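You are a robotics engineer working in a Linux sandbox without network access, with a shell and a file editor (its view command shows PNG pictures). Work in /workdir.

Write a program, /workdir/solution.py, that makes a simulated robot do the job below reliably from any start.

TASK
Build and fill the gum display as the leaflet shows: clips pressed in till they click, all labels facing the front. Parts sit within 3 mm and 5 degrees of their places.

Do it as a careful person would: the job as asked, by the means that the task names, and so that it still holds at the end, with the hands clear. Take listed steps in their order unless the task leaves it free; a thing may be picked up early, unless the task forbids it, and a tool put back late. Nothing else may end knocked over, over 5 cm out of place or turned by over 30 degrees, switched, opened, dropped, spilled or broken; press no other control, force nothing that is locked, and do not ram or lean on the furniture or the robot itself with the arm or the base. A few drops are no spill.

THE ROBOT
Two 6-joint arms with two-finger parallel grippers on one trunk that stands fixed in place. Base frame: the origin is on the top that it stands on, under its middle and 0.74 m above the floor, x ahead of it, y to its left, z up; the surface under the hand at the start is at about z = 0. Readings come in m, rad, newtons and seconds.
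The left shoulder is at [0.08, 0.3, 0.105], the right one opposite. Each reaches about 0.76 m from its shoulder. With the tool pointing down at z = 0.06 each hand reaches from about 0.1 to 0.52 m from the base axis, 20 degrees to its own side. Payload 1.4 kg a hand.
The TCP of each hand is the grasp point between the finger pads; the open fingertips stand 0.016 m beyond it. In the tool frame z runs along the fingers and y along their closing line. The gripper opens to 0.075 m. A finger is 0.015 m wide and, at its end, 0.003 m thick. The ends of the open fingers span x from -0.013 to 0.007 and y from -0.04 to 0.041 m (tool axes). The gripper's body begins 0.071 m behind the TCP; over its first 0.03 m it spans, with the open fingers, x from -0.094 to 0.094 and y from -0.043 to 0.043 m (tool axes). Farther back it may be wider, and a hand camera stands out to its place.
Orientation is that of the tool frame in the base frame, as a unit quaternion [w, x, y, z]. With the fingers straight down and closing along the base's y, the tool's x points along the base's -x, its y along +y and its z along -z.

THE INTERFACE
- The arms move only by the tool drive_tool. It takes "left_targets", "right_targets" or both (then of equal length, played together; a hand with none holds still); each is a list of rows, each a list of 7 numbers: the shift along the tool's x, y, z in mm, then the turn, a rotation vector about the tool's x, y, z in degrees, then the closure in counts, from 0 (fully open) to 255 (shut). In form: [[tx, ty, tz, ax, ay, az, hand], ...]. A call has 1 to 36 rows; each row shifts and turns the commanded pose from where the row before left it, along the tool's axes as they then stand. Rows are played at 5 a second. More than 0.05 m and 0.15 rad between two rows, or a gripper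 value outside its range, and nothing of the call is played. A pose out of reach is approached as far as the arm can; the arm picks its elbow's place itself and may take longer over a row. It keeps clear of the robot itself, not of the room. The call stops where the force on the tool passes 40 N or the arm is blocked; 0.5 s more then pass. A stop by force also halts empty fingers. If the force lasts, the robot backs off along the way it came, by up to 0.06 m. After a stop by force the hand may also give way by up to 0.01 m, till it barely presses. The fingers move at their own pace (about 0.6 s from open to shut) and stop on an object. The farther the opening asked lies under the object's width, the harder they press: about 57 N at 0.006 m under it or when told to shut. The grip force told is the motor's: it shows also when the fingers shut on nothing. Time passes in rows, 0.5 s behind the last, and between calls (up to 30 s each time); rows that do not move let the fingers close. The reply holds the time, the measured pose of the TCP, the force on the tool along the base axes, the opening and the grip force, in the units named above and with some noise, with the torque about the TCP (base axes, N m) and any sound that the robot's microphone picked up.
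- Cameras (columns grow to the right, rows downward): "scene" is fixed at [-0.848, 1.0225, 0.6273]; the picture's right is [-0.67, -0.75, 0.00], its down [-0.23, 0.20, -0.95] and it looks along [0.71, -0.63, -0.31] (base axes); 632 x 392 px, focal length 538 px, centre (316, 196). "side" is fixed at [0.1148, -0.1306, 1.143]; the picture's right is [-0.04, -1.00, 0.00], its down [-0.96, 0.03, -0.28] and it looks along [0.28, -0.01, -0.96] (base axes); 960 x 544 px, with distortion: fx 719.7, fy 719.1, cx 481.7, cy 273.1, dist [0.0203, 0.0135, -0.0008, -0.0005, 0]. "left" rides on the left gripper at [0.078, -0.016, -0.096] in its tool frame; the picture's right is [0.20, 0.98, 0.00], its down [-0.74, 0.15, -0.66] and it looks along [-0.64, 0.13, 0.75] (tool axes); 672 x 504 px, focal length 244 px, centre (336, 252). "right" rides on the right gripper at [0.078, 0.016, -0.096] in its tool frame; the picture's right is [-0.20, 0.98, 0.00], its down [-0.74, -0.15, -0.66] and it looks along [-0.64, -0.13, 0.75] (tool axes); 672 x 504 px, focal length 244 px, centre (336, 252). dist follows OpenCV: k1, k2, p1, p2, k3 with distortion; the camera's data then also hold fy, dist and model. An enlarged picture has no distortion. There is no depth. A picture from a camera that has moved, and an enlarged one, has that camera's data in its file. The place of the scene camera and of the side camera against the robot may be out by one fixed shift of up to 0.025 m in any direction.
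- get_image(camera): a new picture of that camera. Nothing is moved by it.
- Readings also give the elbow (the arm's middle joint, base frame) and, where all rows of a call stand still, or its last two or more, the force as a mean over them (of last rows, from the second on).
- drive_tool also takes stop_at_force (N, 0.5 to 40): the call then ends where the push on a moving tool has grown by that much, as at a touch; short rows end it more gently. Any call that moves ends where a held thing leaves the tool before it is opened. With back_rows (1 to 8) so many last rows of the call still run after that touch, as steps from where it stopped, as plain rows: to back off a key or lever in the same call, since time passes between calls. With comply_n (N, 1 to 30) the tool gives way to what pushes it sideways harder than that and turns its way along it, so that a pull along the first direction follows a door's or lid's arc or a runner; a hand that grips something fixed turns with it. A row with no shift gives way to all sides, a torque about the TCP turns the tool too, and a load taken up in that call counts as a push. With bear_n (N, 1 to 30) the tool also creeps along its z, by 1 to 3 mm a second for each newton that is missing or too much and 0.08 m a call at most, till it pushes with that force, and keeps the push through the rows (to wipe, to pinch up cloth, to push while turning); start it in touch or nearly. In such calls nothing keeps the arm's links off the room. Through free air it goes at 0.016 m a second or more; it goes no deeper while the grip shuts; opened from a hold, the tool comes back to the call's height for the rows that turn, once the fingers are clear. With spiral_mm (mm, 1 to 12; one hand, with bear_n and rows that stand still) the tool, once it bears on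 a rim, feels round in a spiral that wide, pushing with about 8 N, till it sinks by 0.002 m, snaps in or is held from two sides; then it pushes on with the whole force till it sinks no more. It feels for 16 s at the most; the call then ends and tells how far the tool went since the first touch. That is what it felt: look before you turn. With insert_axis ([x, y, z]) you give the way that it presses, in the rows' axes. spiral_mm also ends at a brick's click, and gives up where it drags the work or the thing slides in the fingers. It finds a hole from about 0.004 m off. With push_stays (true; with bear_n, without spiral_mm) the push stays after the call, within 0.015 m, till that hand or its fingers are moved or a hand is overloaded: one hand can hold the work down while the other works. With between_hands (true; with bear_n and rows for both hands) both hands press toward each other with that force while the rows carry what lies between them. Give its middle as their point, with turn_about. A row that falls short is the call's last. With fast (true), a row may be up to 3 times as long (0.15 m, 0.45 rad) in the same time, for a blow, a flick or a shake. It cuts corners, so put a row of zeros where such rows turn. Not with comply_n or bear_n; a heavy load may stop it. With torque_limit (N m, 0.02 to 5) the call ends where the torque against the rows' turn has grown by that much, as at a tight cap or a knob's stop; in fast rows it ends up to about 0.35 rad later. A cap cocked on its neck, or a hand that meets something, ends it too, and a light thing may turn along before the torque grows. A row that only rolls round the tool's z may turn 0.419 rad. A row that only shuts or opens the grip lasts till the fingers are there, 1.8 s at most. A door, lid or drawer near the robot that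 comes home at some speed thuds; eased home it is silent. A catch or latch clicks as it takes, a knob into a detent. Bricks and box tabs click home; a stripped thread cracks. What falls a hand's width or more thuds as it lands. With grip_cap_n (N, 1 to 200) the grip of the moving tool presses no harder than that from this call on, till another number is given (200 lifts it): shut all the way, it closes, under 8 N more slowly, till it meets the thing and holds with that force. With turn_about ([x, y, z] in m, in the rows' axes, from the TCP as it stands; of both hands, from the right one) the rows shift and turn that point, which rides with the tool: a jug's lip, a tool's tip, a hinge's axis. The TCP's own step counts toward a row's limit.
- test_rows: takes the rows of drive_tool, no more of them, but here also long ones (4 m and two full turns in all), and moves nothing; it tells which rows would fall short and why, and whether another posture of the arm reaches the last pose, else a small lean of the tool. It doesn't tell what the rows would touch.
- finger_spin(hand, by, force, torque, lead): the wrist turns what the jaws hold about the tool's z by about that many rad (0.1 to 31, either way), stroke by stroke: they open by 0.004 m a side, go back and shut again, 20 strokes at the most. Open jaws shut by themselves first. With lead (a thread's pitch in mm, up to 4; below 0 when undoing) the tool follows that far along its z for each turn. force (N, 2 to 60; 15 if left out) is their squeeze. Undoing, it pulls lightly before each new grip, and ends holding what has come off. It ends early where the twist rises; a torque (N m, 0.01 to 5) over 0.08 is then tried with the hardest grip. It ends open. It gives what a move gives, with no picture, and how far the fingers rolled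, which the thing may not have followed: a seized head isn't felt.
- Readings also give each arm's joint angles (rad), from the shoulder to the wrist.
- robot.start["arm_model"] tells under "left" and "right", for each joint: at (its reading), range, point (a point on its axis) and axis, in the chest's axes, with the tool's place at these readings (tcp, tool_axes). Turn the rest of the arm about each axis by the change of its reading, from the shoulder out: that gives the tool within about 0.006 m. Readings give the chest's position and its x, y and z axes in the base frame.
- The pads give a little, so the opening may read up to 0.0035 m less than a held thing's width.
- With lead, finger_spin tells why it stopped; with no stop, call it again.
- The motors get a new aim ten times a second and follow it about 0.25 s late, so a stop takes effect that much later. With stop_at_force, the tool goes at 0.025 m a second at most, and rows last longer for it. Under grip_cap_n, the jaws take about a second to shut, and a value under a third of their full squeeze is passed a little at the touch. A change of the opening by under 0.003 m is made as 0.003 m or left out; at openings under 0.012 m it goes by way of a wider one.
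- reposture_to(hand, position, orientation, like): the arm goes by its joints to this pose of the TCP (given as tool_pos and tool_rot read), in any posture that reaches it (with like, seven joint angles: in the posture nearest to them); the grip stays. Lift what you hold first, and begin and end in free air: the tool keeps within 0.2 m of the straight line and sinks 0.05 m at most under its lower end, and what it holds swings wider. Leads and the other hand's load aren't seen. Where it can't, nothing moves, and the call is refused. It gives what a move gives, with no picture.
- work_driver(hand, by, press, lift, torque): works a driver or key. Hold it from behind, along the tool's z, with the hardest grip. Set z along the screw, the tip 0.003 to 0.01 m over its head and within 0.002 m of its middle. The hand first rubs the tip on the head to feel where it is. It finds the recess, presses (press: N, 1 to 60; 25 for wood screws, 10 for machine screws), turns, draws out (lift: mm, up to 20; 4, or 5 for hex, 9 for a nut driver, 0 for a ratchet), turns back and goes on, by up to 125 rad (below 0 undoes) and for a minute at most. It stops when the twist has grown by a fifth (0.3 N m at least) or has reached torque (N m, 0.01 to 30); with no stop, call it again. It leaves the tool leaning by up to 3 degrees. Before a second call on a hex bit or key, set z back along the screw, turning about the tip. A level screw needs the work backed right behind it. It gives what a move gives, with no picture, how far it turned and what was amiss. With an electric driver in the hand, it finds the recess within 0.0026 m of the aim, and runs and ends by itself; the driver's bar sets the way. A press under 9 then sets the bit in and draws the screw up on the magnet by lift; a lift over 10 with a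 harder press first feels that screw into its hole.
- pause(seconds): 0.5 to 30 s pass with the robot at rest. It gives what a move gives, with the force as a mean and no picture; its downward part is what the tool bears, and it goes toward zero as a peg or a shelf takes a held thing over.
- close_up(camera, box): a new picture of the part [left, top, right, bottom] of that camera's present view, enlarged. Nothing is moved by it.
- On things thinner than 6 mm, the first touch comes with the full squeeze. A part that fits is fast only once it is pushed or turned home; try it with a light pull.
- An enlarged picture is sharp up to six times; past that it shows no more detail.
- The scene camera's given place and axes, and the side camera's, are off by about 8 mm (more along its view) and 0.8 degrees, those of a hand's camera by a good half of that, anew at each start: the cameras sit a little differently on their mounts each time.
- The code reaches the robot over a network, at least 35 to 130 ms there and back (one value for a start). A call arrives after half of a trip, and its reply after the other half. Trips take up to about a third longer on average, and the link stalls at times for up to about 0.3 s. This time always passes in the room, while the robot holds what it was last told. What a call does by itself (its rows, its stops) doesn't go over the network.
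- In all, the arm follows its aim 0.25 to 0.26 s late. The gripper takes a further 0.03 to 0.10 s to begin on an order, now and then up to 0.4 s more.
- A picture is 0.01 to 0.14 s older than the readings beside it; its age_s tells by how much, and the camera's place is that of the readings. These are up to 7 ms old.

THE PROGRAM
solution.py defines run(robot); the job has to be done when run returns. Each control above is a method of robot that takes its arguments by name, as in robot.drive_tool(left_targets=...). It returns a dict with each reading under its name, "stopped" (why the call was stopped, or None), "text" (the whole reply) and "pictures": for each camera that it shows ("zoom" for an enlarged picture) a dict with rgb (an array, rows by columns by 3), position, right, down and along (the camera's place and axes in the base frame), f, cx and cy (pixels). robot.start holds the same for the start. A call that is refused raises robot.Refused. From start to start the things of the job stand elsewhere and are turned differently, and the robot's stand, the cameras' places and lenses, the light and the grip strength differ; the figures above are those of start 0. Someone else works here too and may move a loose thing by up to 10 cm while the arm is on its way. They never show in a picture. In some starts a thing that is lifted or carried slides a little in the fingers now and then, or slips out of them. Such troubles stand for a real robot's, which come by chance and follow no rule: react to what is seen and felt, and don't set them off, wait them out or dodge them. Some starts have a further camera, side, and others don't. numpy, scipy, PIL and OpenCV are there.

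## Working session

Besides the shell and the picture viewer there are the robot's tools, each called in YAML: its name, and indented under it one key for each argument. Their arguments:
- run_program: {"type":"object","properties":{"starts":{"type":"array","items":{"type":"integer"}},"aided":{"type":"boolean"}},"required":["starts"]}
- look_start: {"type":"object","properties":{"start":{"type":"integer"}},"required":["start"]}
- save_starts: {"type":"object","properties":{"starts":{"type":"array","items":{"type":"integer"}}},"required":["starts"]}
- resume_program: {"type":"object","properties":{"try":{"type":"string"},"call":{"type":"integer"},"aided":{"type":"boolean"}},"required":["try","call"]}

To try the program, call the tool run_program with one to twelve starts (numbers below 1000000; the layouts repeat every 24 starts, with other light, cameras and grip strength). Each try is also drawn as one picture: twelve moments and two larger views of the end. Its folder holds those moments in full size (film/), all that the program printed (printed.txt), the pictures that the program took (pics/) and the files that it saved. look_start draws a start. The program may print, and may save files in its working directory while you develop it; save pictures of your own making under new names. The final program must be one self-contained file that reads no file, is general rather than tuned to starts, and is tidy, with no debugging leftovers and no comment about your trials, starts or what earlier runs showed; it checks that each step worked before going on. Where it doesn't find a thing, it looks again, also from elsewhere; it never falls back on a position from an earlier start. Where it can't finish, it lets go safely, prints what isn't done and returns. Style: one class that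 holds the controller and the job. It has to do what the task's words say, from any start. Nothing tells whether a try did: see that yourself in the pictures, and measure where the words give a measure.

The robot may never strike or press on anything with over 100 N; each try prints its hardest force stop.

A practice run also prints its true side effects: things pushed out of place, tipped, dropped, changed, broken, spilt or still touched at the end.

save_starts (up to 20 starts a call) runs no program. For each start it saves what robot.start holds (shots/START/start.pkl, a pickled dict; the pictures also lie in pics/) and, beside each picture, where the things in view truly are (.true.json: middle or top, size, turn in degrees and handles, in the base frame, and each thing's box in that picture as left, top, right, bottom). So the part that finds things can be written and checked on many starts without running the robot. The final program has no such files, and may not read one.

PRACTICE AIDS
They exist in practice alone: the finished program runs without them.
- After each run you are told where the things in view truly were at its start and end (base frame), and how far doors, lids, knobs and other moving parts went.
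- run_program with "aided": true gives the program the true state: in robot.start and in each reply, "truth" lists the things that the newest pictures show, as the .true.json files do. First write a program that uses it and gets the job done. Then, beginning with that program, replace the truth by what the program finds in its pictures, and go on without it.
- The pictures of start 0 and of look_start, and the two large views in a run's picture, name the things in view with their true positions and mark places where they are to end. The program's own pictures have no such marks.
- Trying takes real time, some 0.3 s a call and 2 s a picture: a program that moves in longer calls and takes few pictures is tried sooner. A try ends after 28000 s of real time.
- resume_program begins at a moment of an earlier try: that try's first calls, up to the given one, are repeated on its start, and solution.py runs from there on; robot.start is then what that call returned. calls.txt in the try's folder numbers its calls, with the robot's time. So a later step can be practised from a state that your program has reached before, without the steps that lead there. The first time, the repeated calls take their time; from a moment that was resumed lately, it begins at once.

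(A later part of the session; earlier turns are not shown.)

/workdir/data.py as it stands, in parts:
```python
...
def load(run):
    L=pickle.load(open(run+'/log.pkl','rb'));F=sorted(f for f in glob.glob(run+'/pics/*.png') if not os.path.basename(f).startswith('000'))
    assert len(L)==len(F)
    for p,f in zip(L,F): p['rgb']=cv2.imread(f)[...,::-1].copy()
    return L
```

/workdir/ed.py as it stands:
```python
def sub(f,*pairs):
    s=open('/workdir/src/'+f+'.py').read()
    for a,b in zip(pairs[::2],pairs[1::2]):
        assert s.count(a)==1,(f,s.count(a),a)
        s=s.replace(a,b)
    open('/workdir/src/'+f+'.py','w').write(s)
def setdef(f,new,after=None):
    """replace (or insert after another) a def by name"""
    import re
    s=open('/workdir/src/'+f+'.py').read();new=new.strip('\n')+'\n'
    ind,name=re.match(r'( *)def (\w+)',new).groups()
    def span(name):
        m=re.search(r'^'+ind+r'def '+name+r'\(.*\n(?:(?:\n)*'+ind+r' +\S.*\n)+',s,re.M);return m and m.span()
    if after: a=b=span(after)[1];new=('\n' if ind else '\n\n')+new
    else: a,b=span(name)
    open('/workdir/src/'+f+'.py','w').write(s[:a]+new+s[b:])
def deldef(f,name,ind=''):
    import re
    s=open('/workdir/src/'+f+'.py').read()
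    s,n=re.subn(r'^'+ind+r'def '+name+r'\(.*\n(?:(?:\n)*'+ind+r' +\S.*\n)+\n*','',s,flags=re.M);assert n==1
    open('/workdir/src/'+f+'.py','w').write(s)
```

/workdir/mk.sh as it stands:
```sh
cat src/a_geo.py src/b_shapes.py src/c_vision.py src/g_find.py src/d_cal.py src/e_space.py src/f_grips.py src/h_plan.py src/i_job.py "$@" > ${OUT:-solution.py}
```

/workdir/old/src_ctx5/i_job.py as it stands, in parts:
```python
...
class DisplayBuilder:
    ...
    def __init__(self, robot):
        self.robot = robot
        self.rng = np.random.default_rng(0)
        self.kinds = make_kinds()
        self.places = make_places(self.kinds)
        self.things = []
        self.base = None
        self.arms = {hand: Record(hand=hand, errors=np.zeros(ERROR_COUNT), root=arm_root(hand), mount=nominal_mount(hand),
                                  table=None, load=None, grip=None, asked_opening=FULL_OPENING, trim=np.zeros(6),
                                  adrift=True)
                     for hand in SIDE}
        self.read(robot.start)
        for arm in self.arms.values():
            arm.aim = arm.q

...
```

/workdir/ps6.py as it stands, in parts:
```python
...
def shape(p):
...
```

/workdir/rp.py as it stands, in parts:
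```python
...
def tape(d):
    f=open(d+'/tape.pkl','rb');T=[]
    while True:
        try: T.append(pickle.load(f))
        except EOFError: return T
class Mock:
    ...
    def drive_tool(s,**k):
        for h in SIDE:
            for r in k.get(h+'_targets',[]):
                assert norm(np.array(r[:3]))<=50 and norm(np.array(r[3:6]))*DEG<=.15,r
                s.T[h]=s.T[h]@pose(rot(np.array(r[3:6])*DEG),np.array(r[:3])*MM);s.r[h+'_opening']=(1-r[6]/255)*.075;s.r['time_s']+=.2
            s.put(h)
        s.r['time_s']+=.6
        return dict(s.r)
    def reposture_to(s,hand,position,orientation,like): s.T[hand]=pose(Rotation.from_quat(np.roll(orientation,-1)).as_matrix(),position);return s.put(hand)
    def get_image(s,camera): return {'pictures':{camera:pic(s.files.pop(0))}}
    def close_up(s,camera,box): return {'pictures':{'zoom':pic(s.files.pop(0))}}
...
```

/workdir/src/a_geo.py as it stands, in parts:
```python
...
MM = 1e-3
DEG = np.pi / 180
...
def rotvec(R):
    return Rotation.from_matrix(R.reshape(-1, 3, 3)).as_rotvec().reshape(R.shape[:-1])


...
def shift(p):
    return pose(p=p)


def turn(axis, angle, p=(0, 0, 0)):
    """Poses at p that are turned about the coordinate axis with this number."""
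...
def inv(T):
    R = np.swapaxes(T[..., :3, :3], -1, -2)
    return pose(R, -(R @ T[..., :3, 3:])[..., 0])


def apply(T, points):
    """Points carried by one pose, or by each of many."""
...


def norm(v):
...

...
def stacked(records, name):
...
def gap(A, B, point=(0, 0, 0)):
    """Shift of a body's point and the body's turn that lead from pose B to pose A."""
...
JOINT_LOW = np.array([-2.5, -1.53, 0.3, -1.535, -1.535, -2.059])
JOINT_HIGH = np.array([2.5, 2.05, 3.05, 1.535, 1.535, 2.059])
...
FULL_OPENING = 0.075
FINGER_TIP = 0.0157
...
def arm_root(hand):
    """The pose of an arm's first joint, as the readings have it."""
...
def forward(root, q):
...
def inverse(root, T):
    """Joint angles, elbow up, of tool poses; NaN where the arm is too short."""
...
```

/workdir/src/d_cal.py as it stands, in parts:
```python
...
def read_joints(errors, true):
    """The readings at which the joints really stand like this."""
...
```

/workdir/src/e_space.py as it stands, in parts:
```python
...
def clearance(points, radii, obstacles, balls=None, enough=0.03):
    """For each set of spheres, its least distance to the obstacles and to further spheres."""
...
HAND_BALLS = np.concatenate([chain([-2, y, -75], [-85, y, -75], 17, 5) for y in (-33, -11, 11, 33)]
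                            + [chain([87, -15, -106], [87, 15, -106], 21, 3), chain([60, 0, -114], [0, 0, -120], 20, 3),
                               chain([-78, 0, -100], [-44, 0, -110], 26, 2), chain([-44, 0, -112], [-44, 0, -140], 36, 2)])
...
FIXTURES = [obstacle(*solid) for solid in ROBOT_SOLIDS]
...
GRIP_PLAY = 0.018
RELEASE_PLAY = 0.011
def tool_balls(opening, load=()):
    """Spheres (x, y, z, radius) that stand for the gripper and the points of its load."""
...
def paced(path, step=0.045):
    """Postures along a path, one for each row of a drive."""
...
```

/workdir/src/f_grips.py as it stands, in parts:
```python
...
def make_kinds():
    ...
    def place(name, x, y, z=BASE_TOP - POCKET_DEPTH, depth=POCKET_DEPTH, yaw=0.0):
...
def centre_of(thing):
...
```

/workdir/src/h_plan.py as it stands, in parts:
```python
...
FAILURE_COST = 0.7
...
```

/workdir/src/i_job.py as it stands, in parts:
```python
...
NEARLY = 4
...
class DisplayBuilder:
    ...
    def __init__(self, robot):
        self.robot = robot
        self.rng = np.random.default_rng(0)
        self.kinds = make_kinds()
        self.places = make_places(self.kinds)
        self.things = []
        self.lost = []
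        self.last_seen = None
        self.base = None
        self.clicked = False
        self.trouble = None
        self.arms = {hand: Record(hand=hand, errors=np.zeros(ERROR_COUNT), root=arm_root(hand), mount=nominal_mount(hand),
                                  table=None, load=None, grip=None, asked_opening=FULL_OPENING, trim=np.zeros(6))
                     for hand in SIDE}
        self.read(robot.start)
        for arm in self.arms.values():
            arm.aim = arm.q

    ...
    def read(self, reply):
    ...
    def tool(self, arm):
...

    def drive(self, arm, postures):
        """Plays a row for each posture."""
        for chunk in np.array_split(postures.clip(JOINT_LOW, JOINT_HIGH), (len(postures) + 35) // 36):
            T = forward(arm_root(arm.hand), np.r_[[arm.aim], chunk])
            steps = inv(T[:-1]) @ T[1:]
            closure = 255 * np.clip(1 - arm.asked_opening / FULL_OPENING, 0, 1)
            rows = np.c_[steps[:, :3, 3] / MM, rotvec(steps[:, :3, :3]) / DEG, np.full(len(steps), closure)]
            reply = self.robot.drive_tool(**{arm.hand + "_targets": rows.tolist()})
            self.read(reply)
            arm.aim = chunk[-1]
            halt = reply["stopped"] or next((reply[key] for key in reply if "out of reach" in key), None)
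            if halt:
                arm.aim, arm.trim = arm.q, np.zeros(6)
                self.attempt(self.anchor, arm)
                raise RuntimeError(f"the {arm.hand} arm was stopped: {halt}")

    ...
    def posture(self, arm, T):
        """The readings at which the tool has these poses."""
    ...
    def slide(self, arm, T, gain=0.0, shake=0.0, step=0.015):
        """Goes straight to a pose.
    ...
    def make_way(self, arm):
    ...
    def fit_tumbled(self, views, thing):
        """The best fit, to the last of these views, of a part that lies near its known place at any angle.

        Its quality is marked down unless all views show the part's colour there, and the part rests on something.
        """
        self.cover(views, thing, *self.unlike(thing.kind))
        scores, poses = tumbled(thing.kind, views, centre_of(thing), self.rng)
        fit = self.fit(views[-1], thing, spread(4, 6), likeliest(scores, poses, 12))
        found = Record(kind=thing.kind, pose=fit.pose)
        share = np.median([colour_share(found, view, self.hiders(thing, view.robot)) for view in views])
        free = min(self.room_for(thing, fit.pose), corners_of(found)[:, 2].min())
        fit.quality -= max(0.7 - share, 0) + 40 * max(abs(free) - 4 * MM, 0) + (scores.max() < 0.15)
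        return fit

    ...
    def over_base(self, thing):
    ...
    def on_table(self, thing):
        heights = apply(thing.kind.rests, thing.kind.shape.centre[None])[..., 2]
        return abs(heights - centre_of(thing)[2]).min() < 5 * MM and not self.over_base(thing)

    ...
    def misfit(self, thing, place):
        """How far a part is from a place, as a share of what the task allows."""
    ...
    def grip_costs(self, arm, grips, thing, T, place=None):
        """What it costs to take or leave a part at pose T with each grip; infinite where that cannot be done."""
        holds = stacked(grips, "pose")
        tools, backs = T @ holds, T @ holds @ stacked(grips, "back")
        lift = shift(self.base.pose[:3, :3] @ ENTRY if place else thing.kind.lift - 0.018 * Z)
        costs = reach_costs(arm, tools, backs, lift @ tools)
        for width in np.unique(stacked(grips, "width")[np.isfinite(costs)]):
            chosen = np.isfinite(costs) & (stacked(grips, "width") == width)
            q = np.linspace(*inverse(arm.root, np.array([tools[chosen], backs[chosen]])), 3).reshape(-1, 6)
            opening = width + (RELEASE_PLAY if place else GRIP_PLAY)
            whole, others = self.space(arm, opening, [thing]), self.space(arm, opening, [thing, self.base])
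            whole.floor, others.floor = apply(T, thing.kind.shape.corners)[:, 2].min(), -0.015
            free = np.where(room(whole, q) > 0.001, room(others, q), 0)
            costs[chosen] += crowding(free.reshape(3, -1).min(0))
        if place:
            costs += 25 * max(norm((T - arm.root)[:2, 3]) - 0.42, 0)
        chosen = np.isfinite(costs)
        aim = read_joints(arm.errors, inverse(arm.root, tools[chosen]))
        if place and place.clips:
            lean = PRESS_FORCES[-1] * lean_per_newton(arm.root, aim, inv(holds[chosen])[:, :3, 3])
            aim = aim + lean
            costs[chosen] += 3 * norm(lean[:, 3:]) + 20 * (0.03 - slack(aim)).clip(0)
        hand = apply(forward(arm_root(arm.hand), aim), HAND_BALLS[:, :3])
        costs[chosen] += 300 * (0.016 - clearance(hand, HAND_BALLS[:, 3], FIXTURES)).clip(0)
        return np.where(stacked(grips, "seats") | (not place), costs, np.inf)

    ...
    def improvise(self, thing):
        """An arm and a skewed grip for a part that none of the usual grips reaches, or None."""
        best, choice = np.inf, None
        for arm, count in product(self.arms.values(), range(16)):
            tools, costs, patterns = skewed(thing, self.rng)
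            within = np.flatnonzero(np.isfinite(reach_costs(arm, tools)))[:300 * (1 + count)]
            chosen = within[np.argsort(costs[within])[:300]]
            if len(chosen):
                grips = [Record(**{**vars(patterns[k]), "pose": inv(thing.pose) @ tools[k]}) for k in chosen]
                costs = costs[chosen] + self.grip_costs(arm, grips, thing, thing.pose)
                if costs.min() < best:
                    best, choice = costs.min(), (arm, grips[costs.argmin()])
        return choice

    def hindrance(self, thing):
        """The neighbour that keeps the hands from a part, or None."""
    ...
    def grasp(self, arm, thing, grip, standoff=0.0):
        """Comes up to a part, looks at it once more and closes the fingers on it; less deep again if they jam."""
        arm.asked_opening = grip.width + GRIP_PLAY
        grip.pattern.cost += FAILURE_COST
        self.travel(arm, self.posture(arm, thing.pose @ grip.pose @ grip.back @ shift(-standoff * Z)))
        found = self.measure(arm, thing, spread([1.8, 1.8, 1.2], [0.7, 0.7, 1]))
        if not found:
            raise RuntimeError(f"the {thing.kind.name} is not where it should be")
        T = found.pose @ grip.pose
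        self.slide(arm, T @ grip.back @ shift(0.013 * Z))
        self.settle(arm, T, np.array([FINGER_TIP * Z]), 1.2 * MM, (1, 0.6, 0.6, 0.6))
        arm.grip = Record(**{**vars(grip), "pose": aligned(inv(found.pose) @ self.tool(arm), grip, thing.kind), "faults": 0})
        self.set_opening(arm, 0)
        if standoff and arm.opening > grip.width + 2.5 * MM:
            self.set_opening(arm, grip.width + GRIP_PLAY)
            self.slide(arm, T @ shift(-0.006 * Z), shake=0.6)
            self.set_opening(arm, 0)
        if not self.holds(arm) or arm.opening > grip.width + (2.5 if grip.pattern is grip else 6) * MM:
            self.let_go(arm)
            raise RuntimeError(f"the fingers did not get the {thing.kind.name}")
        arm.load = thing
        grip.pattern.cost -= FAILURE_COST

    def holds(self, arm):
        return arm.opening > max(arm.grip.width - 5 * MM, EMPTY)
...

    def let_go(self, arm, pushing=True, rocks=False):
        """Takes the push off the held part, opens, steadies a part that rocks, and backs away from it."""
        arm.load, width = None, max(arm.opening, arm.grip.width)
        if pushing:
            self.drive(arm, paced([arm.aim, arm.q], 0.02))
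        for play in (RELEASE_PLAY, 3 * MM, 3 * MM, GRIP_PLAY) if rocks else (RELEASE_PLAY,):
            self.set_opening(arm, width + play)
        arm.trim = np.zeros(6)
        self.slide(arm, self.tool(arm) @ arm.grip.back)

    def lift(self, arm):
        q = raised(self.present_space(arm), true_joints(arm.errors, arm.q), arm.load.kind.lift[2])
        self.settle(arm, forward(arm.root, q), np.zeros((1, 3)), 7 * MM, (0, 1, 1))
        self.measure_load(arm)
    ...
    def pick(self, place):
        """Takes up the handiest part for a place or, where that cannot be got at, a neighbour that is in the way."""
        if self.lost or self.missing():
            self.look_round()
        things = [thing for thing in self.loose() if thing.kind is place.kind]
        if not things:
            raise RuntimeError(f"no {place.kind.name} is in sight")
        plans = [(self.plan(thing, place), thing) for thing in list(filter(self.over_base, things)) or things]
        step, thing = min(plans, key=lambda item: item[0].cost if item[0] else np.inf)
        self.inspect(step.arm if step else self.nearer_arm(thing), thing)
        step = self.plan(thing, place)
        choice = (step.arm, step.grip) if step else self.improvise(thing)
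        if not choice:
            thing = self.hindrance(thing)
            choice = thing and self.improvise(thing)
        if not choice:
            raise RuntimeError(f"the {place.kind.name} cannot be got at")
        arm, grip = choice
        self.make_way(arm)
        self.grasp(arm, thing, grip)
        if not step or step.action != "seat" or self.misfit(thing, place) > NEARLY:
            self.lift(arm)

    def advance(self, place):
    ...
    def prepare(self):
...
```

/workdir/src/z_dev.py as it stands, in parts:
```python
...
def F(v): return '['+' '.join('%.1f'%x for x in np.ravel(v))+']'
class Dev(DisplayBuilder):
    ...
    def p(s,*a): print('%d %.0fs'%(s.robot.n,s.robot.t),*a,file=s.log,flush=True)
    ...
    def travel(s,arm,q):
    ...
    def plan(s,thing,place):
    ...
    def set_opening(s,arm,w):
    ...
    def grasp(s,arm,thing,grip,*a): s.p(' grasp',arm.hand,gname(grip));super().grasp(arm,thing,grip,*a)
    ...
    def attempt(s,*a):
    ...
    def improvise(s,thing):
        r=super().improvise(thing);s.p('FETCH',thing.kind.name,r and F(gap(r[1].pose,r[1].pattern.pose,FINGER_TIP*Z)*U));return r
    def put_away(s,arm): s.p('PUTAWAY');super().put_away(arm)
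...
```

```bash
cd /workdir && cat > kb3.py <<'EOF'
exec(open('rp.py').read())
import re,collections
O=pickle.load(open('runs/027_start34/probe.pkl','rb'));n=len(O)//2
print(*collections.Counter(re.sub(r'[-\d.]+','#',r['text'])[:230] for o in O for r in o[3]).most_common(9),sep='\n');print([k for k in O[0][3][0]])
for a,b in zip(O[:n],O[n:]):
    T=forward(arm_root('right'),a[2]);tb=tool_balls(.063)
    print(F(a[2]),'%.0f'%(clearance(apply(T,tb[:,:3]),tb[:,3],FIXTURES,enough=.2)*1e3),*[''.join('X' if 'short' in r['text'] else '.' for r in o[3]) for o in (a,b)],end=' | ')
EOF
python kb3.py
```

```text
('every row is in reach', 71)
("right hand would fall short: row # (row #: the arm would meet the robot's body; short by # m and # rad; no clear posture reaches the last pose from here; it does with the tool turned by [#, #, #] rad about the base axes)", 39)
("right hand would fall short: row # (row #: the arm would meet the robot's body; short by # m and # rad; no clear posture reaches the last pose from here)", 38)
('right hand would fall short: row # (row #: joint # at its end (# is at the shoulder); short by # m and # rad; no clear posture reaches the last pose from here)', 30)
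('right hand would fall short: row # (row #: joint # at its end (# is at the shoulder); short by # m and # rad; another posture of the arm reaches the last pose)', 22)
("right hand would fall short: row #, # (row #: the arm would meet the robot's body; short by # m and # rad; no clear posture reaches the last pose from here)", 12)
('right hand would fall short: row # (row #: joint # at its end (# is at the shoulder); short by # m and # rad; no clear posture reaches the last pose from here; it does with the tool turned by [#, #, #] rad about the base axes)', 12)
("right hand would fall short: row #, #, # (row #: the arm would meet the robot's body; short by # m and # rad; no clear posture reaches the last pose from here)", 8)
("right hand would fall short: row #, # (row #: the arm would meet the robot's body; short by # m and # rad; no clear posture reaches the last pose from here; it does with the tool turned by [#, #, #] rad about the base axes)", 4)
['stopped', 'text', 'right hand would fall short', 'truth', 'pictures']
[2.4 0.9 2.7 1.1 0.4 -0.0] -61 XXX XXX | [0.1 -0.8 2.5 1.2 0.1 0.4] -6 ... ... | [-0.2 0.3 2.1 1.5 -0.1 0.1] 31 XX. XX. | [-0.0 -0.2 2.3 1.3 -0.0 0.1] 40 ... ... | [0.0 -0.8 2.5 1.2 -0.0 -0.2] -6 XXX XXX | [0.1 0.3 2.1 1.5 0.0 -0.0] 38 XX. XX. | [-0.3 -1.1 2.6 1.3 -0.4 -0.7] -20 XXX XXX | [0.3 0.0 2.2 1.4 0.1 -0.2] 30 ... ... | [-1.9 0.1 2.7 1.3 -0.5 0.3] -49 XXX XXX | [0.0 -0.8 2.5 1.3 -0.2 -0.7] -3 XXX XXX | [0.4 -0.0 2.3 1.4 0.1 -0.3] 22 ... ... | [-1.6 0.1 2.6 1.3 -0.5 0.3] -31 XXX XXX | [0.0 -0.8 2.5 1.3 -0.2 -1.0] -10 XXX XXX | [0.5 -0.3 2.4 1.3 0.1 -0.5] 16 XXX ... | [-1.4 0.5 2.5 1.4 -0.5 0.2] -24 XXX XXX | [-1.1 -0.4 2.5 1.4 -0.4 0.7] -19 XXX XXX | [-0.4 -0.8 2.5 1.4 -0.0 1.5] -19 XXX ... | [0.8 0.1 2.3 1.4 0.3 -0.3] 11 XX. ... | [-1.1 0.3 2.4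 1.4 -0.5 0.3] -5 XXX XX. | [-0.7 -0.5 2.5 1.4 -0.2 0.9] -13 XXX ... | [0.1 -0.7 2.5 1.4 0.3 1.7] -13 XXX ... | [1.0 0.6 2.3 1.5 0.4 -0.1] 5 XXX XXX | [-0.8 -0.2 2.4 1.4 -0.3 0.5] 5 XXX ... | [-0.4 -0.7 2.5 1.3 -0.0 1.0] -11 XXX ... | [1.2 -0.0 2.5 1.4 0.4 -0.4] -5 XXX ... | [-0.7 0.4 2.3 1.5 -0.3 0.2] 12 XX. XX. | [0.5 -0.8 2.5 1.4 -0.0 -1.5] -20 XXX XX. | [1.2 -0.4 2.6 1.4 0.4 -0.7] -20 XXX XXX | [1.5 0.5 2.5 1.4 0.5 -0.2] -24 XXX XXX | [-0.4 -0.3 2.4 1.3 -0.1 0.5] 17 XXX ... | [0.1 -0.8 2.5 1.3 0.2 0.9] -8 XXX XXX | [1.7 0.1 2.7 1.3 0.5 -0.3] -33 XXX XXX | [-0.3 -0.0 2.3 1.4 -0.1 0.2] 23 ... ... | [0.1 -0.8 2.5 1.3 0.2 0.6] -5 XXX XX. | [2.0 0.5 2.7 1.2 0.5 -0.1] -49 XXX XXX | [2.4 1.1 2.6 1.0 0.4 0.0] -44 XXX XXX | [-1.6 1.7 2.3 1.4 -0.7 -0.5] -23 XXX XXX | [-1.3 1.0 2.4 1.3 -0.6 -0.0] -18 XXX XXX | [-0.9 1.1 2.2 1.5 -0.5 -0.0] 11 XX. XX. | [-0.5 0.6 2.2 1.4 -0.3 0.2] 16 XX. XX. | 
```

```bash
cd /workdir && grep -h 'CHECK sign' runs/026_*/log.txt | cut -c1-90; grep -E 'grasp|plan sign' runs/026_start39/log.txt | tail -12 | cut -c1-150; n=$(grep -m1 'CHECK sign' runs/026_start39/log.txt | cut -d' ' -f1); python tl.py 026_start39 sign $((n-36)) $n
```

```text
1169 1626s   CHECK sign true[-0.8 -0.1 2.0 1.0 0.0] 0.09 True
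1195 1658s   CHECK sign true[-0.8 -0.1 2.0 1.0 0.0] 0.18 True
1341 1844s   CHECK sign true[0.6 2.5 2.0 0.0 2.0] 0.74 False
1388 1899s   CHECK sign true[-0.0 0.4 2.0 0.0 0.0] 0.15 True
1411 1927s   CHECK sign true[-0.0 0.4 2.0 0.0 0.0] 0.20 True
1121 1465s   CHECK sign true[-0.8 -4.2 2.0 0.0 3.0] 1.52 False
1167 1522s   CHECK sign true[0.2 -0.3 2.0 0.0 0.0] 0.28 True
1190 1548s   CHECK sign true[0.2 -0.3 2.0 0.0 0.0] 0.37 True
1020 1369s   CHECK sign true[0.4 0.0 2.0 0.0 0.0] 0.13 True
1044 1389s   CHECK sign true[0.4 0.0 2.0 0.0 0.0] 0.33 True
1156 1602s   CHECK sign true[1.5 -4.0 2.0 0.0 3.0] 1.08 False
1197 1653s   CHECK sign true[1.4 0.0 2.0 -1.0 0.0] 0.16 True
1220 1678s   CHECK sign true[1.4 0.0 2.0 -1.0 0.0] 0.21 True
995 1342s   CHECK sign true[1.3 3.0 2.0 0.0 2.0] 1.15 False
1042 1402s   CHECK sign true[0.4 4.0 2.0 0.0 3.0] 1.36 False
1088 1461s   CHECK sign true[1.1 -4.0 2.0 0.0 3.0] 1.41 False
1144 1525s   CHECK sign true[1.2 0.0 2.0 0.0 0.0] 0.38 True
1167 1553s   CHECK sign true[1.2 0.0 2.0 0.0 0.0] 0.23 True
1015 1361s   CHECK sign true[-0.2 -4.2 2.0 0.0 3.0] 1.13 False
1054 1409s   CHECK sign true[-0.8 -0.2 2.0 0.0 0.0] 0.25 True
1078 1432s   CHECK sign true[-0.8 -0.2 2.0 0.0 0.0] 0.31 True
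1087 1421s   CHECK sign true[-1.0 3.0 2.0 0.0 3.0] 1.26 False
1136 1483s   CHECK sign true[0.0 -4.0 2.0 0.0 3.0] 1.15 False
1211 1584s   CHECK sign true[0.0 -4.0 2.0 0.0 3.0] 1.01 False
1251 1632s   CHECK sign true[-1.0 -1.0 2.0 0.0 0.0] 0.28 True
1274 1659s   CHECK sign true[-1.0 -1.0 2.0 0.0 0.0] 0.24 True
958 1264s   CHECK sign true[0.7 3.6 2.0 0.0 3.0] 1.30 False
999 1313s   CHECK sign true[0.2 -0.3 2.0 0.0 0.0] 0.12 True
1022 1338s   CHECK sign true[0.2 -0.3 2.0 0.0 0.0] 0.13 True
1091 1438s   CHECK sign true[0.4 0.1 2.0 0.0 0.0] 0.17 True
1114 1463s   CHECK sign true[0.4 0.1 2.0 0.0 0.0] 0.19 True
995 1342s  plan sign (505,-183,14 y-88 t2) left tip(-60,0,136) dir[ 1.   0.  -0.3] w3 seat (0,92,14 y0 t0) cost 7.8 0.1s
998 1344s  plan sign (505,-183,16 y-88 t2) left tip(-60,0,136) dir[ 1.   0.  -0.3] w3 seat (0,92,14 y0 t0) cost 7.8 0.1s
998 1344s  grasp left tip(-60,0,136) dir[ 1.   0.  -0.3] w3
1006 1353s  plan sign (505,-183,16 y-88 t2) left tip(-59,0,137) dir[ 1.   0.  -0.3] w3 seat (0,92,14 y0 t0) cost 8.1 0.0s
1042 1402s  plan sign (504,-183,14 y-88 t3) left tip(-60,0,136) dir[ 1.   0.  -0.3] w3 seat (0,92,14 y0 t0) cost 7.8 0.0s
1045 1405s  plan sign (505,-182,15 y-88 t2) left tip(-60,0,136) dir[ 1.   0.  -0.3] w3 seat (0,92,14 y0 t0) cost 7.8 0.0s
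1045 1405s  grasp left tip(-60,0,136) dir[ 1.   0.  -0.3] w3
1051 1413s  plan sign (505,-182,15 y-88 t2) left tip(-60,0,137) dir[ 1.  -0.  -0.3] w3 seat (0,92,14 y0 t0) cost 8.1 0.1s
1088 1461s  plan sign (505,-184,15 y-88 t3) left tip(-60,0,136) dir[ 1.   0.  -0.3] w3 seat (0,92,14 y0 t0) cost 7.8 0.0s
1091 1462s  plan sign (504,-180,14 y-88 t2) left tip(-60,0,136) dir[ 1.   0.  -0.3] w3 seat (0,92,14 y0 t0) cost 7.8 0.1s
1091 1462s  grasp left tip(-60,0,136) dir[ 1.   0.  -0.3] w3
1099 1472s  plan sign (504,-180,14 y-88 t2) left tip(-60,0,136) dir[ 1.  -0.  -0.3] w3 seat (0,92,14 y0 t0) cost 8.1 0.0s
961 l 8 [-74.7 88.9 193.8] 3.2 F [-0.4 -0.1 0.1] ('[-2.8 93.2 129.0]', -87.0, 1) 
966 l 8 [-73.7 88.5 187.9] 3.2 F [-1.4 -0.4 0.2] ('[-0.8 92.1 124.0]', -88.0, 1) 
967 l 8 [-72.3 87.9 186.3] 3.2 F [-0.9 -1.4 -0.1] ('[0.2 92.0 123.0]', -88.0, 0) 
968 l 8 [-72.3 87.8 186.8] 3.2 F [-0.6 -1.0 -1.0] ('[1.2 91.0 123.0]', -88.0, 0) 
969 l 8 [-72.9 89.0 190.5] 3.2 F [0.2 2.6 0.6] ('[1.2 92.0 127.0]', -88.0, 0) 
970 l 8 [-72.2 87.9 188.3] 3.2 F [-1.9 -1.6 -1.8] ('[0.2 92.0 125.0]', -88.0, 0) 
971 l 3 [-72.4 87.8 183.0] 3.2 F [1.1 1.4 0.7] ('[0.2 92.0 119.0]', -88.0, 0) 
972 l 11 [-70.7 88.7 166.9] 3.2 F [-2.0 -2.9 -0.4] ('[2.2 92.0 103.0]', -88.0, 1) 
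977 l 3 [-72.5 88.2 164.7] 3.2 F [3.1 3.9 1.8] ('[1.2 92.0 101.0]', -88.0, 0) 
978 l 13 [-72.8 88.1 162.3] 3.2 F [1.3 2.8 4.7] ('[0.2 92.0 101.0]', -88.0, 0) 
979 l 2 [-73.2 88.5 164.3] 3.2 F [4.2 7.1 1.6] ('[1.2 92.0 101.0]', -88.0, 0) 
980 l 1 [-72.7 88.2 163.9] 15.1 F [-0.6 0.3 -0.5] ('[1.1 89.0 101.0]', -88.0, 2) 
981 l 1 [-72.8 88.2 163.9] 6.5 F [0.2 0.3 0.4] ('[1.2 92.0 101.0]', -88.0, 0) 
982 l 1 [-72.8 88.2 163.9] 6.5 F [0.4 -0.2 0.1] ('[1.2 93.0 101.0]', -88.0, 0) 
983 l 1 [-72.8 88.2 163.9] 21.4 F [0.7 0.4 -0.4] ('[1.3 95.0 101.0]', -88.0, 2) 
984 l 4 [-126.9 90.6 175.3] 21.4 F [3.4 5.3 0.8] ('[1.3 95.0 101.0]', -88.0, 2) 
985 r 10 [307.5 -232.9 245.8] 15.1 F [-3.5 -0.5 -5.1] ('[1.3 95.0 101.0]', -88.0, 2) 
987 l 15 [-22.5 10.0 336.5] 21.4 F [-11.5 -4.6 -7.7] ('[1.3 95.0 101.0]', -88.0, 2) 
990 l 26 [-144.9 133.0 314.7] 21.4 F [2.0 2.9 3.0] ('[1.3 95.0 101.0]', -88.0, 2) 
993 l 6 [-63.1 -10.7 333.0] 21.4 F [1.1 1.1 -1.0] ('[1.3 95.0 101.0]', -88.0, 2) 
```

```bash
cd /workdir && grep -A12 'def sign_shape' src/b_shapes.py; grep -n 'SOCKET\|POST_X' src/b_shapes.py | head; cat > sg.py <<'EOF'
exec(open('rp.py').read())
for d in sorted(glob.glob('runs/%s_*'%sys.argv[1])):
    T=tape(d);B=None;S=None;L=[]
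    for n,(name,k,r) in enumerate(T):
        tr=r.get('truth') or [];tr=tr.get('things',[]) if isinstance(tr,dict) else tr
        for t in tr:
            if 'base' in t['name'] and 'centre' in t: B=turn(2,t['yaw']*DEG,np.array(t['centre'])*[1,1,0])
            if 'sign' in t['name'] and 'centre' in t: S=t
        if name=='drive_tool' and S:
            h='left' if 'left_targets' in k else 'right';L.append((n,h,r[h+'_opening'],apply(inv(B),S['centre'])*1e3,S,np.array(r[h+'_contact_force'])@B[:3,:3],r['time_s']))
    for i in range(2,len(L)-6):
        a,b=L[i-1],L[i]
        if a[1]==b[1] and .002<a[2]<.0045 and b[2]>.01 and norm(a[3]-[0,92,101])<6:
            print(d[-2:],b[0],a[1][0],'x%.0f'%a[3][0],'F',F(a[5]),' '.join('%.0f/%d'%(x[3][1]-92,x[4]['tilt']) for x in L[i-2:i+7]),[x[4]['size'] for x in L[i+5:i+6]])
EOF
python sg.py 026; python sg.py 024
```

```text
def sign_shape():
    posts = [slab(10, 10, 0, 112, x) for x in POST_X]
    xs = np.linspace(-95, 95, 41)
    wave = np.c_[xs, np.full(41, -2.0), 123.2 - 3.3 * np.sin(xs * 2 * np.pi / 95)]
    marks = [print_edge(a, b, -Y, -Z) for a, b in zip(wave, wave[1:])]
    return make_shape([slab(189.5, 0.4, 112, 170, 0, -1.8)], [slab(189.5, 3.6, 112, 170, 0, 0.2), *posts], marks)


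def leaflet_shape():
    board = apply(turn(0, 55 * DEG, 3 * Z), block((-210, 210), (0, 297), (-3, 0)))
    return make_shape([board, block((-210, 210), (0, 150), (0, 3))], step=10)


93:SOCKET_TOP = 38.0
94:SOCKET_Y = 92.0
95:POST_X = (-66.0, 66.0)
110:    marks += [row for x in POST_X for row in hole_edges(x, SOCKET_Y, 10.8, 10.8, SOCKET_TOP, 20, False)]
111:    sockets = [slab(18.8, 18.8, BASE_TOP, SOCKET_TOP, x, SOCKET_Y) for x in POST_X]
155:    posts = [slab(10, 10, 0, 112, x) for x in POST_X]
24 1160 l x-1 F [-5.6 -6.2 -4.5] -0/0 -0/0 -2/2 1/1 -0/0 -0/0 -0/0 -0/0 -0/0 [[0.19, 0.01, 0.17]]
27 1326 l x-0 F [0.2 5.9 2.6] 0/0 0/0 4/2 -1/0 -1/0 5/3 3/2 3/2 3/2 [[0.19, 0.01, 0.17]]
27 1379 l x0 F [-1.6 -4.8 0.9] -1/0 -1/1 1/0 0/0 0/0 -1/0 0/0 0/0 0/0 [[0.19, 0.01, 0.17]]
35 1106 l x-0 F [0.5 -0.2 1.0] -1/1 -1/1 1/1 -1/0 -1/0 -4/3 -4/3 -4/3 -4/3 [[0.19, 0.01, 0.17]]
35 1155 l x0 F [-0.8 -1.6 -0.5] -0/0 -0/0 -0/0 1/1 -0/0 -1/1 -0/0 -0/0 -0/0 [[0.19, 0.01, 0.17]]
36 1011 r x-1 F [1.3 0.8 1.8] 1/1 1/1 3/3 0/0 0/0 0/1 0/0 0/0 0/0 [[0.19, 0.01, 0.17]]
38 1141 l x1 F [-2.9 -6.4 -2.7] 0/0 0/0 -3/2 1/0 0/0 -4/3 -4/3 -4/3 -4/3 [[0.19, 0.01, 0.17]]
38 1188 l x1 F [1.2 3.7 0.4] 0/0 0/0 2/2 0/0 0/0 0/0 0/0 0/0 0/0 [[0.19, 0.01, 0.17]]
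39 980 l x1 F [4.2 7.1 1.6] 0/0 0/0 -3/2 0/0 1/0 3/2 3/2 3/2 3/2 [[0.19, 0.01, 0.17]]
39 1027 l x0 F [-3.9 -6.0 -1.5] 0/0 0/0 -3/2 0/0 0/0 4/3 4/3 4/3 4/3 [[0.19, 0.01, 0.17]]
39 1073 l x1 F [0.4 2.7 2.0] 0/0 0/0 2/2 0/0 -1/0 -4/3 -4/3 -4/3 -4/3 [[0.19, 0.01, 0.17]]
39 1135 l x1 F [-0.4 -2.7 -0.5] 0/0 0/0 0/0 0/0 0/0 0/0 0/0 0/0 0/0 [[0.19, 0.01, 0.17]]
40 1000 r x-1 F [-0.3 1.2 -0.5] -1/0 -1/1 -2/1 -3/2 -3/2 -4/3 -4/3 -4/3 -4/3 [[0.19, 0.01, 0.17]]
40 1045 r x-1 F [0.0 1.3 -0.7] -0/0 -0/0 -0/0 -0/0 -0/0 -0/0 -0/0 -0/0 -0/0 [[0.19, 0.01, 0.17]]
42 1072 l x0 F [-2.9 -4.9 -1.5] -1/0 -1/0 -2/1 -1/0 -1/0 3/3 3/3 3/3 3/3 [[0.19, 0.01, 0.17]]
42 1121 l x0 F [-1.4 -2.6 0.0] -1/0 -1/0 -2/1 -1/0 -1/0 -4/3 -4/3 -4/3 -4/3 [[0.19, 0.01, 0.17]]
42 1196 l x0 F [-1.8 -4.6 -0.6] -1/0 -1/0 2/2 -1/0 -1/0 -4/3 -4/3 -4/3 -4/3 [[0.19, 0.01, 0.17]]
42 1242 l x-1 F [-1.1 -2.7 -1.0] -1/0 -1/0 -0/0 -1/0 -1/0 1/1 -0/0 -1/0 -1/0 [[0.19, 0.01, 0.17]]
43 943 l x0 F [-0.5 -0.6 -0.4] -1/1 -1/0 -3/2 -0/0 -0/0 3/2 4/3 4/3 4/3 [[0.19, 0.01, 0.17]]
43 990 l x0 F [3.3 2.8 1.1] -0/0 -0/0 3/2 1/0 1/0 -0/0 -0/0 -0/0 -0/0 [[0.19, 0.01, 0.17]]
44 1082 l x0 F [2.4 3.2 1.4] -1/0 0/0 -3/2 0/0 0/0 -1/0 0/0 0/0 0/0 [[0.19, 0.01, 0.17]]
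t1 1288 l x1 F [-3.2 -4.4 -0.2] -1/0 -1/0 2/2 3/3 3/3 3/3 3/3 3/3 3/3 [[0.19, 0.01, 0.17]]
13 957 l x-0 F [-0.5 1.8 -1.1] -0/1 -0/0 -2/2 -2/2 -2/2 -2/2 -2/2 -2/2 -2/2 [[0.19, 0.01, 0.17]]
17 935 r x-0 F [1.3 0.2 -0.2] 0/0 0/0 1/1 -1/0 -1/0 -1/0 -1/0 -1/0 -1/0 [[0.19, 0.01, 0.17]]
t2 1219 l x0 F [2.5 -0.8 2.5] 0/0 0/0 0/0 0/0 0/0 0/0 0/0 0/0 0/0 [[0.19, 0.01, 0.17]]
21 1137 l x1 F [-7.7 -6.1 -2.4] -0/0 -0/0 -3/2 -3/2 -3/2 -3/2 -3/2 -3/2 -3/2 [[0.19, 0.01, 0.17]]
23 1043 l x-0 F [0.4 -0.0 -0.6] -1/1 -0/0 2/1 -0/0 -0/0 -0/0 -0/0 -0/0 -0/0 [[0.19, 0.01, 0.17]]
t4 1046 l x-1 F [-2.1 -1.5 -3.3] -1/0 -1/0 -3/2 -3/2 -3/2 -3/2 -3/2 -3/2 -3/2 [[0.19, 0.01, 0.17]]
t5 1112 l x0 F [0.4 -4.7 0.5] 0/0 0/0 1/0 1/0 1/0 1/0 1/0 1/0 1/0 [[0.19, 0.01, 0.17]]
t6 1123 l x-0 F [-3.3 -4.6 -1.4] 0/0 0/0 0/0 0/0 0/0 0/0 0/0 0/0 0/0 [[0.19, 0.01, 0.17]]
t7 1249 l x0 F [7.6 9.0 2.6] 0/1 0/0 -3/3 -3/3 -3/3 -3/3 -3/3 -3/3 -3/3 [[0.19, 0.01, 0.17]]
t9 1625 l x-1 F [0.2 3.8 -1.6] 0/0 0/0 0/0 0/0 0/0 0/0 0/0 0/0 0/0 [[0.19, 0.01, 0.17]]
```

```bash
cd /workdir && python ps.py runs/026_* | cut -c1-200; grep -h 'CHECK.*pot' runs/026_start{34,40,44,42}/log.txt | awk '{print $1,$4,$6,$7,$9,$11,$12}' | paste - - - | cut -c1-200
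```

```text
inview back 37 meas-true [-0.12  0.16] [0.6  0.65] meas [-0.09  0.4  -0.22] [0.86 0.7  0.35] true [0.03 0.25] [0.99 0.7 ] sd [0.47 0.71]
inview front 37 meas-true [-0.16  0.07] [0.61 0.69] meas [-0.14  0.44  0.09] [0.72 0.76 0.84] true [0.02 0.36] [0.82 0.8 ] sd [0.77 0.71]
far back 86 meas-true [-0.13  0.11] [0.51 0.5 ] meas [-0.23  0.44 -0.06] [0.89 0.77 0.3 ] true [-0.1   0.33] [0.9  0.78] sd [0.47 0.48]
far front 87 meas-true [-0.16  0.13] [0.61 0.55] meas [-0.16  0.41  0.03] [0.83 0.59 0.38] true [-0.    0.28] [0.88 0.78] sd [0.51 0.47]
gauge [-0.14  0.37  0.3 ] [0.54 0.44 0.57] true-gauge [ 0.17 -0.07] [0.66 0.64] after-gauge [0.03 0.05] [0.48 0.63]
731 mint true[1.6 1.9 0.0 0.64 False	780 mint true[2.6 0.9 0.0 0.50 True	807 strawberry true[0.7 0.3 0.0 0.07 True
860 lemon true[-0.1 -0.4 1.0 0.14 True	892 mint true[0.1 0.4 1.0 0.13 True	1113 lemon true[-0.4 -0.1 1.0 0.08 True
687 mint true[-1.4 0.1 0.0 0.42 True	721 strawberry true[-1.7 -0.8 0.0 0.42 True	761 lemon true[-0.1 -0.4 1.0 0.21 True
828 mint true[0.7 -0.6 0.0 0.49 True	901 strawberry true[-0.8 0.3 0.0 0.36 True	943 lemon true[-2.0 -0.6 0.0 0.49 True
946 mint true[-1.4 0.1 0.0 0.38 True	949 strawberry true[-1.7 -0.8 0.0 0.57 True	952 lemon true[-0.1 -0.4 1.0 0.25 True
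955 mint true[0.7 -0.6 0.0 0.21 True	958 strawberry true[-0.8 0.3 0.0 0.05 True	964 lemon true[-2.0 -0.6 0.0 0.59 True
1057 mint true[-1.4 0.1 0.0 0.35 True	1060 strawberry true[-1.7 -0.8 0.0 0.47 True	1063 lemon true[-0.1 -0.4 1.0 0.17 True
1066 mint true[0.7 -0.6 0.0 0.08 True	1069 strawberry true[-0.8 0.3 0.0 0.10 True	1075 lemon true[-2.0 -0.6 0.0 0.64 True
708 mint true[-0.7 -0.1 1.0 0.27 True	757 strawberry true[-0.8 0.6 0.0 0.44 True	789 lemon true[1.1 1.0 0.0 0.37 True
822 mint true[0.3 -0.4 0.0 0.20 True	867 strawberry true[1.2 0.2 0.0 0.19 True	964 lemon true[1.2 0.9 0.0 0.17 True
969 mint true[-0.7 -0.1 1.0 0.39 True	975 strawberry true[-0.8 0.6 0.0 0.67 False	978 lemon true[0.2 2.2 -1.0 0.60 True
981 mint true[0.3 -0.4 0.0 0.15 True	984 strawberry true[1.2 0.2 0.0 0.18 True	987 lemon true[1.2 0.9 0.0 0.18 True
1013 strawberry true[1.2 0.3 0.0 0.31 True	1016 mint true[-0.7 -0.1 1.0 0.41 True	1019 strawberry true[1.2 0.3 0.0 0.41 True
1022 lemon true[0.2 2.2 -1.0 0.47 True	1025 mint true[0.3 -0.4 0.0 0.25 True	1028 strawberry true[1.2 0.2 0.0 0.31 True
1031 lemon true[1.2 0.9 0.0 0.17 True	1096 mint true[-0.7 -0.1 1.0 0.30 True	1099 strawberry true[1.2 0.3 0.0 0.34 True
1102 lemon true[0.2 2.2 -1.0 0.63 True	1105 mint true[0.3 -0.4 0.0 0.20 True	1108 strawberry true[1.2 0.2 0.0 0.21 True
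1111 lemon true[1.2 0.9 0.0 0.19 True	659 mint true[0.0 -0.8 1.0 0.19 True	710 strawberry true[-1.0 0.2 0.0 0.46 True
757 lemon true[0.0 0.2 1.0 0.19 True	803 mint true[1.0 -0.3 1.0 0.21 True	850 strawberry true[2.0 -0.3 -1.0 0.64 False
891 strawberry true[0.0 -0.3 0.0 0.14 True	957 lemon true[0.0 1.7 0.0 0.50 False	994 lemon true[1.0 0.7 0.0 0.44 True
999 mint true[0.0 -0.8 1.0 0.10 True	1002 strawberry true[-1.0 0.2 0.0 0.45 True	1005 lemon true[0.0 0.2 1.0 0.14 True
1008 mint true[1.0 -0.3 1.0 0.37 True	1011 strawberry true[0.0 -0.3 0.0 0.17 True	1014 lemon true[1.0 0.7 0.0 0.50 True
1256 mint true[0.0 -0.8 1.0 0.39 True	1259 strawberry true[-1.0 0.2 0.0 0.57 True	1262 lemon true[0.0 0.2 1.0 0.22 True
1265 mint true[1.0 -0.3 1.0 0.19 True	1268 strawberry true[0.0 -0.3 0.0 0.20 True	1271 lemon true[1.0 0.7 0.0 0.37 True
```

```bash
cd /workdir && cat > /tmp/e.py <<'EOF'
exec(open('/workdir/ed.py').read())
sub('i_job','''        heights = apply(thing.kind.rests, thing.kind.shape.centre[None])[..., 2]
        return abs(heights - centre_of(thing)[2]).min() < 5 * MM and not self.over_base(thing)''',
'''        heights = apply(thing.kind.stances, thing.kind.shape.centre[None])[..., 2]
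        return abs(heights - centre_of(thing)[2]).min() < 5 * MM and not self.over_base(thing)''',
'''    def drive(self, arm, postures):
        """Plays a row for each posture."""
        for chunk in np.array_split(postures.clip(JOINT_LOW, JOINT_HIGH), (len(postures) + 35) // 36):
            T = forward(arm_root(arm.hand), np.r_[[arm.aim], chunk])
            steps = inv(T[:-1]) @ T[1:]
            closure = 255 * np.clip(1 - arm.asked_opening / FULL_OPENING, 0, 1)
            rows = np.c_[steps[:, :3, 3] / MM, rotvec(steps[:, :3, :3]) / DEG, np.full(len(steps), closure)]
            reply = self.robot.drive_tool(**{arm.hand + "_targets": rows.tolist()})
''','''    def rows(self, arm, postures):
        T = forward(arm_root(arm.hand), np.r_[[arm.aim], postures])
        steps = inv(T[:-1]) @ T[1:]
        closure = np.full(len(steps), 255 * np.clip(1 - arm.asked_opening / FULL_OPENING, 0, 1))
        return {arm.hand + "_targets": np.c_[steps[:, :3, 3] / MM, rotvec(steps[:, :3, :3]) / DEG, closure].tolist()}

    def drive(self, arm, postures):
        """Plays a row for each posture."""
        for chunk in np.array_split(postures.clip(JOINT_LOW, JOINT_HIGH), (len(postures) + 35) // 36):
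            reply = self.robot.drive_tool(**self.rows(arm, chunk))
''',
'''table=None, load=None, grip=None, asked_opening=FULL_OPENING, trim=np.zeros(6))''',
'''table=None, load=None, grip=None, asked_opening=FULL_OPENING, trim=np.zeros(6),
                                  failures=[])''',
'''        chosen = np.isfinite(costs)
        aim = read_joints(arm.errors, inverse(arm.root, tools[chosen]))
''','''        elif arm.failures:
            alike = [norm(gap(tools, failure) * np.repeat([1, 0.1], 3)) < 0.015 for failure in arm.failures]
            costs[np.sum(alike, 0) > 1] = np.inf
        chosen = np.isfinite(costs)
        aim, back = read_joints(arm.errors, inverse(arm.root, np.array([tools[chosen], backs[chosen]])))
''',
'''        hand = apply(forward(arm_root(arm.hand), aim), HAND_BALLS[:, :3])
        costs[chosen] += 300 * (0.016 - clearance(hand, HAND_BALLS[:, 3], FIXTURES)).clip(0)
''','''        hand = tool_balls(RELEASE_PLAY if place else stacked(grips, "width").max() + GRIP_PLAY)
        free = clearance(apply(forward(arm_root(arm.hand), np.array([aim, back])), hand[:, :3]), hand[:, 3], FIXTURES)
        costs[chosen] += 300 * ((0.016 if place else 0.024) - free.min(0)).clip(0)
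''',
'''"""An arm and a skewed grip for a part that none of the usual grips reaches, or None."""
        best, choice = np.inf, None''','''"""A step that takes a part with a skewed grip, where none of the usual ones reaches it, or None."""
        best, step = np.inf, None''',
'''best, choice = costs.min(), (arm, grips[costs.argmin()])
        return choice''','''best, step = costs.min(), Record(action="lift", arm=arm, grip=grips[costs.argmin()])
        return step

    def first_step(self, thing, place):
        """A step that takes up a part and that the robot's guard of its own body lets pass, or None."""
        for _ in range(15):
            step = thing.kind is place.kind and self.plan(thing, place) or self.improvise(thing)
            if not step:
                break
            arm, T = step.arm, thing.pose @ step.grip.pose
            self.set_opening(arm, step.grip.width + GRIP_PLAY)
            way = np.linspace(arm.aim, self.posture(arm, shift(-0.003 * Z) @ T), 9)[1:]
            verdict = self.robot.test_rows(**self.rows(arm, way))["text"]
            if "robot's body" not in verdict or "no clear posture" not in verdict:
                return step
            arm.failures += [T, T]
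        return None''',
'''        step = self.plan(thing, place)
        choice = (step.arm, step.grip) if step else self.improvise(thing)
        if not choice:
            thing = self.hindrance(thing)
            choice = thing and self.improvise(thing)
        if not choice:
            raise RuntimeError(f"the {place.kind.name} cannot be got at")
        arm, grip = choice
        self.make_way(arm)
        self.grasp(arm, thing, grip)
        if not step or step.action != "seat" or self.misfit(thing, place) > NEARLY:
            self.lift(arm)
''','''        step = self.first_step(thing, place)
        if not step:
            thing = self.hindrance(thing)
            step = thing and self.first_step(thing, place)
        if not step:
            for arm in self.arms.values():
                arm.failures.clear()
            raise RuntimeError(f"the {place.kind.name} cannot be got at")
        self.make_way(step.arm)
        self.grasp(step.arm, thing, step.grip)
        if step.action != "seat" or self.misfit(thing, place) > NEARLY:
            self.lift(step.arm)
''',
'''        grip.pattern.cost += FAILURE_COST
        self.travel(arm, self.posture(arm, thing.pose @ grip.pose @ grip.back''','''        grip.pattern.cost += FAILURE_COST
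        arm.failures.append(thing.pose @ grip.pose)
        self.travel(arm, self.posture(arm, thing.pose @ grip.pose @ grip.back''',
'''        grip.pattern.cost -= FAILURE_COST
''','''        grip.pattern.cost -= FAILURE_COST
        arm.failures.pop()
''',
'40 * max(abs(free) - 4 * MM, 0)','25 * max(abs(free) - 4 * MM, 0)')
setdef('i_job','''
    def let_go(self, arm, pushing=True, rocks=False):
        """Takes the push off the held part, opens, bit by bit if the part rocks, and backs away from it."""
        arm.load, width = None, max(arm.opening, arm.grip.width)
        if pushing:
            self.drive(arm, paced([arm.aim, arm.q], 0.02))
        for play in (3.2 * MM, 6.6 * MM) if rocks else ():
            self.set_opening(arm, width + play)
            self.robot.pause(seconds=2)
        self.set_opening(arm, width + RELEASE_PLAY)
        arm.trim = np.zeros(6)
        self.slide(arm, self.tool(arm) @ arm.grip.back)
''')
sub('z_dev',"r and F(gap(r[1].pose,r[1].pattern.pose,FINGER_TIP*Z)*U)","r and F(gap(r.grip.pose,r.grip.pattern.pose,FINGER_TIP*Z)*U)")
EOF
python /tmp/e.py; python - <<'EOF'
exec(open('/workdir/rp.py').read())
K=make_kinds()
for n,k in K.items():
    if k.grips: print(n,np.unique(apply(k.stances,k.shape.centre[None])[...,2].round(4))*1e3,np.unique(apply(k.rests,k.shape.centre[None])[...,2].round(4))*1e3)
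EOF
sed -i "s/^    def get_image(s,camera)/    def test_rows(s,**k): return {'text':''}\n    def pause(s,**k): return dict(s.r)\n    def get_image(s,camera)/" rp.py
cat > src/r_sign.py <<'EOF'
class SignTest(Dev):
    def build(s):
        s.prepare();p=s.places[-1]
        for x in s.places[:-1]: x.tries=0
        for k in range(6):
            p.thing=None
            if not s.attempt(s.advance,p): s.attempt(s.recover)
def run(robot):
    s=SignTest(robot);s.build();s.p('END')
EOF
python sim.py 10 & python sim.py 22; wait; sh mk.sh src/z_dev.py src/r_sign.py
```

```text
divider [ 4.5 20. ] [ 4.5 20. ]
rail [ 4.6 13. ] [ 4.6 13. ]
pusher [ 2. 12. 29.] [ 2. 12. 29.]
sign [5.] [ 5. 85.]
mint ticket [ 4.3  5.1 15.5] [ 4.3  5.1 15.5]
mint pot [23.3 37.8] [23.3 37.8]
strawberry ticket [ 4.3  5.1 15.5] [ 4.3  5.1 15.5]
strawberry pot [23.3 37.8] [23.3 37.8]
lemon ticket [ 4.3  5.1 15.5] [ 4.3  5.1 15.5]
lemon pot [23.3 37.8] [23.3 37.8]
22 808s cpu 37 OK .  di:LR di:LR di:LR di:LR pu:LR pu:LR pu:LR ra:LR.hh ti:RL ti:RL_ ti:R ti:R_ ti:LR po:R po:R po:R po:R po:R po:R_ po:R si:RL.hh
10 791s cpu 40 OK .  di:R di:LR di:LR di:LR pu:LR pu:LR pu:RL ra:L_ ra:R.hh ti:R_ ti:LR ti:RL_ ti:R ti:RL_ ti:R po:R po:R po:R po:R po:R po:R_ po:R si:RL.hh
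```

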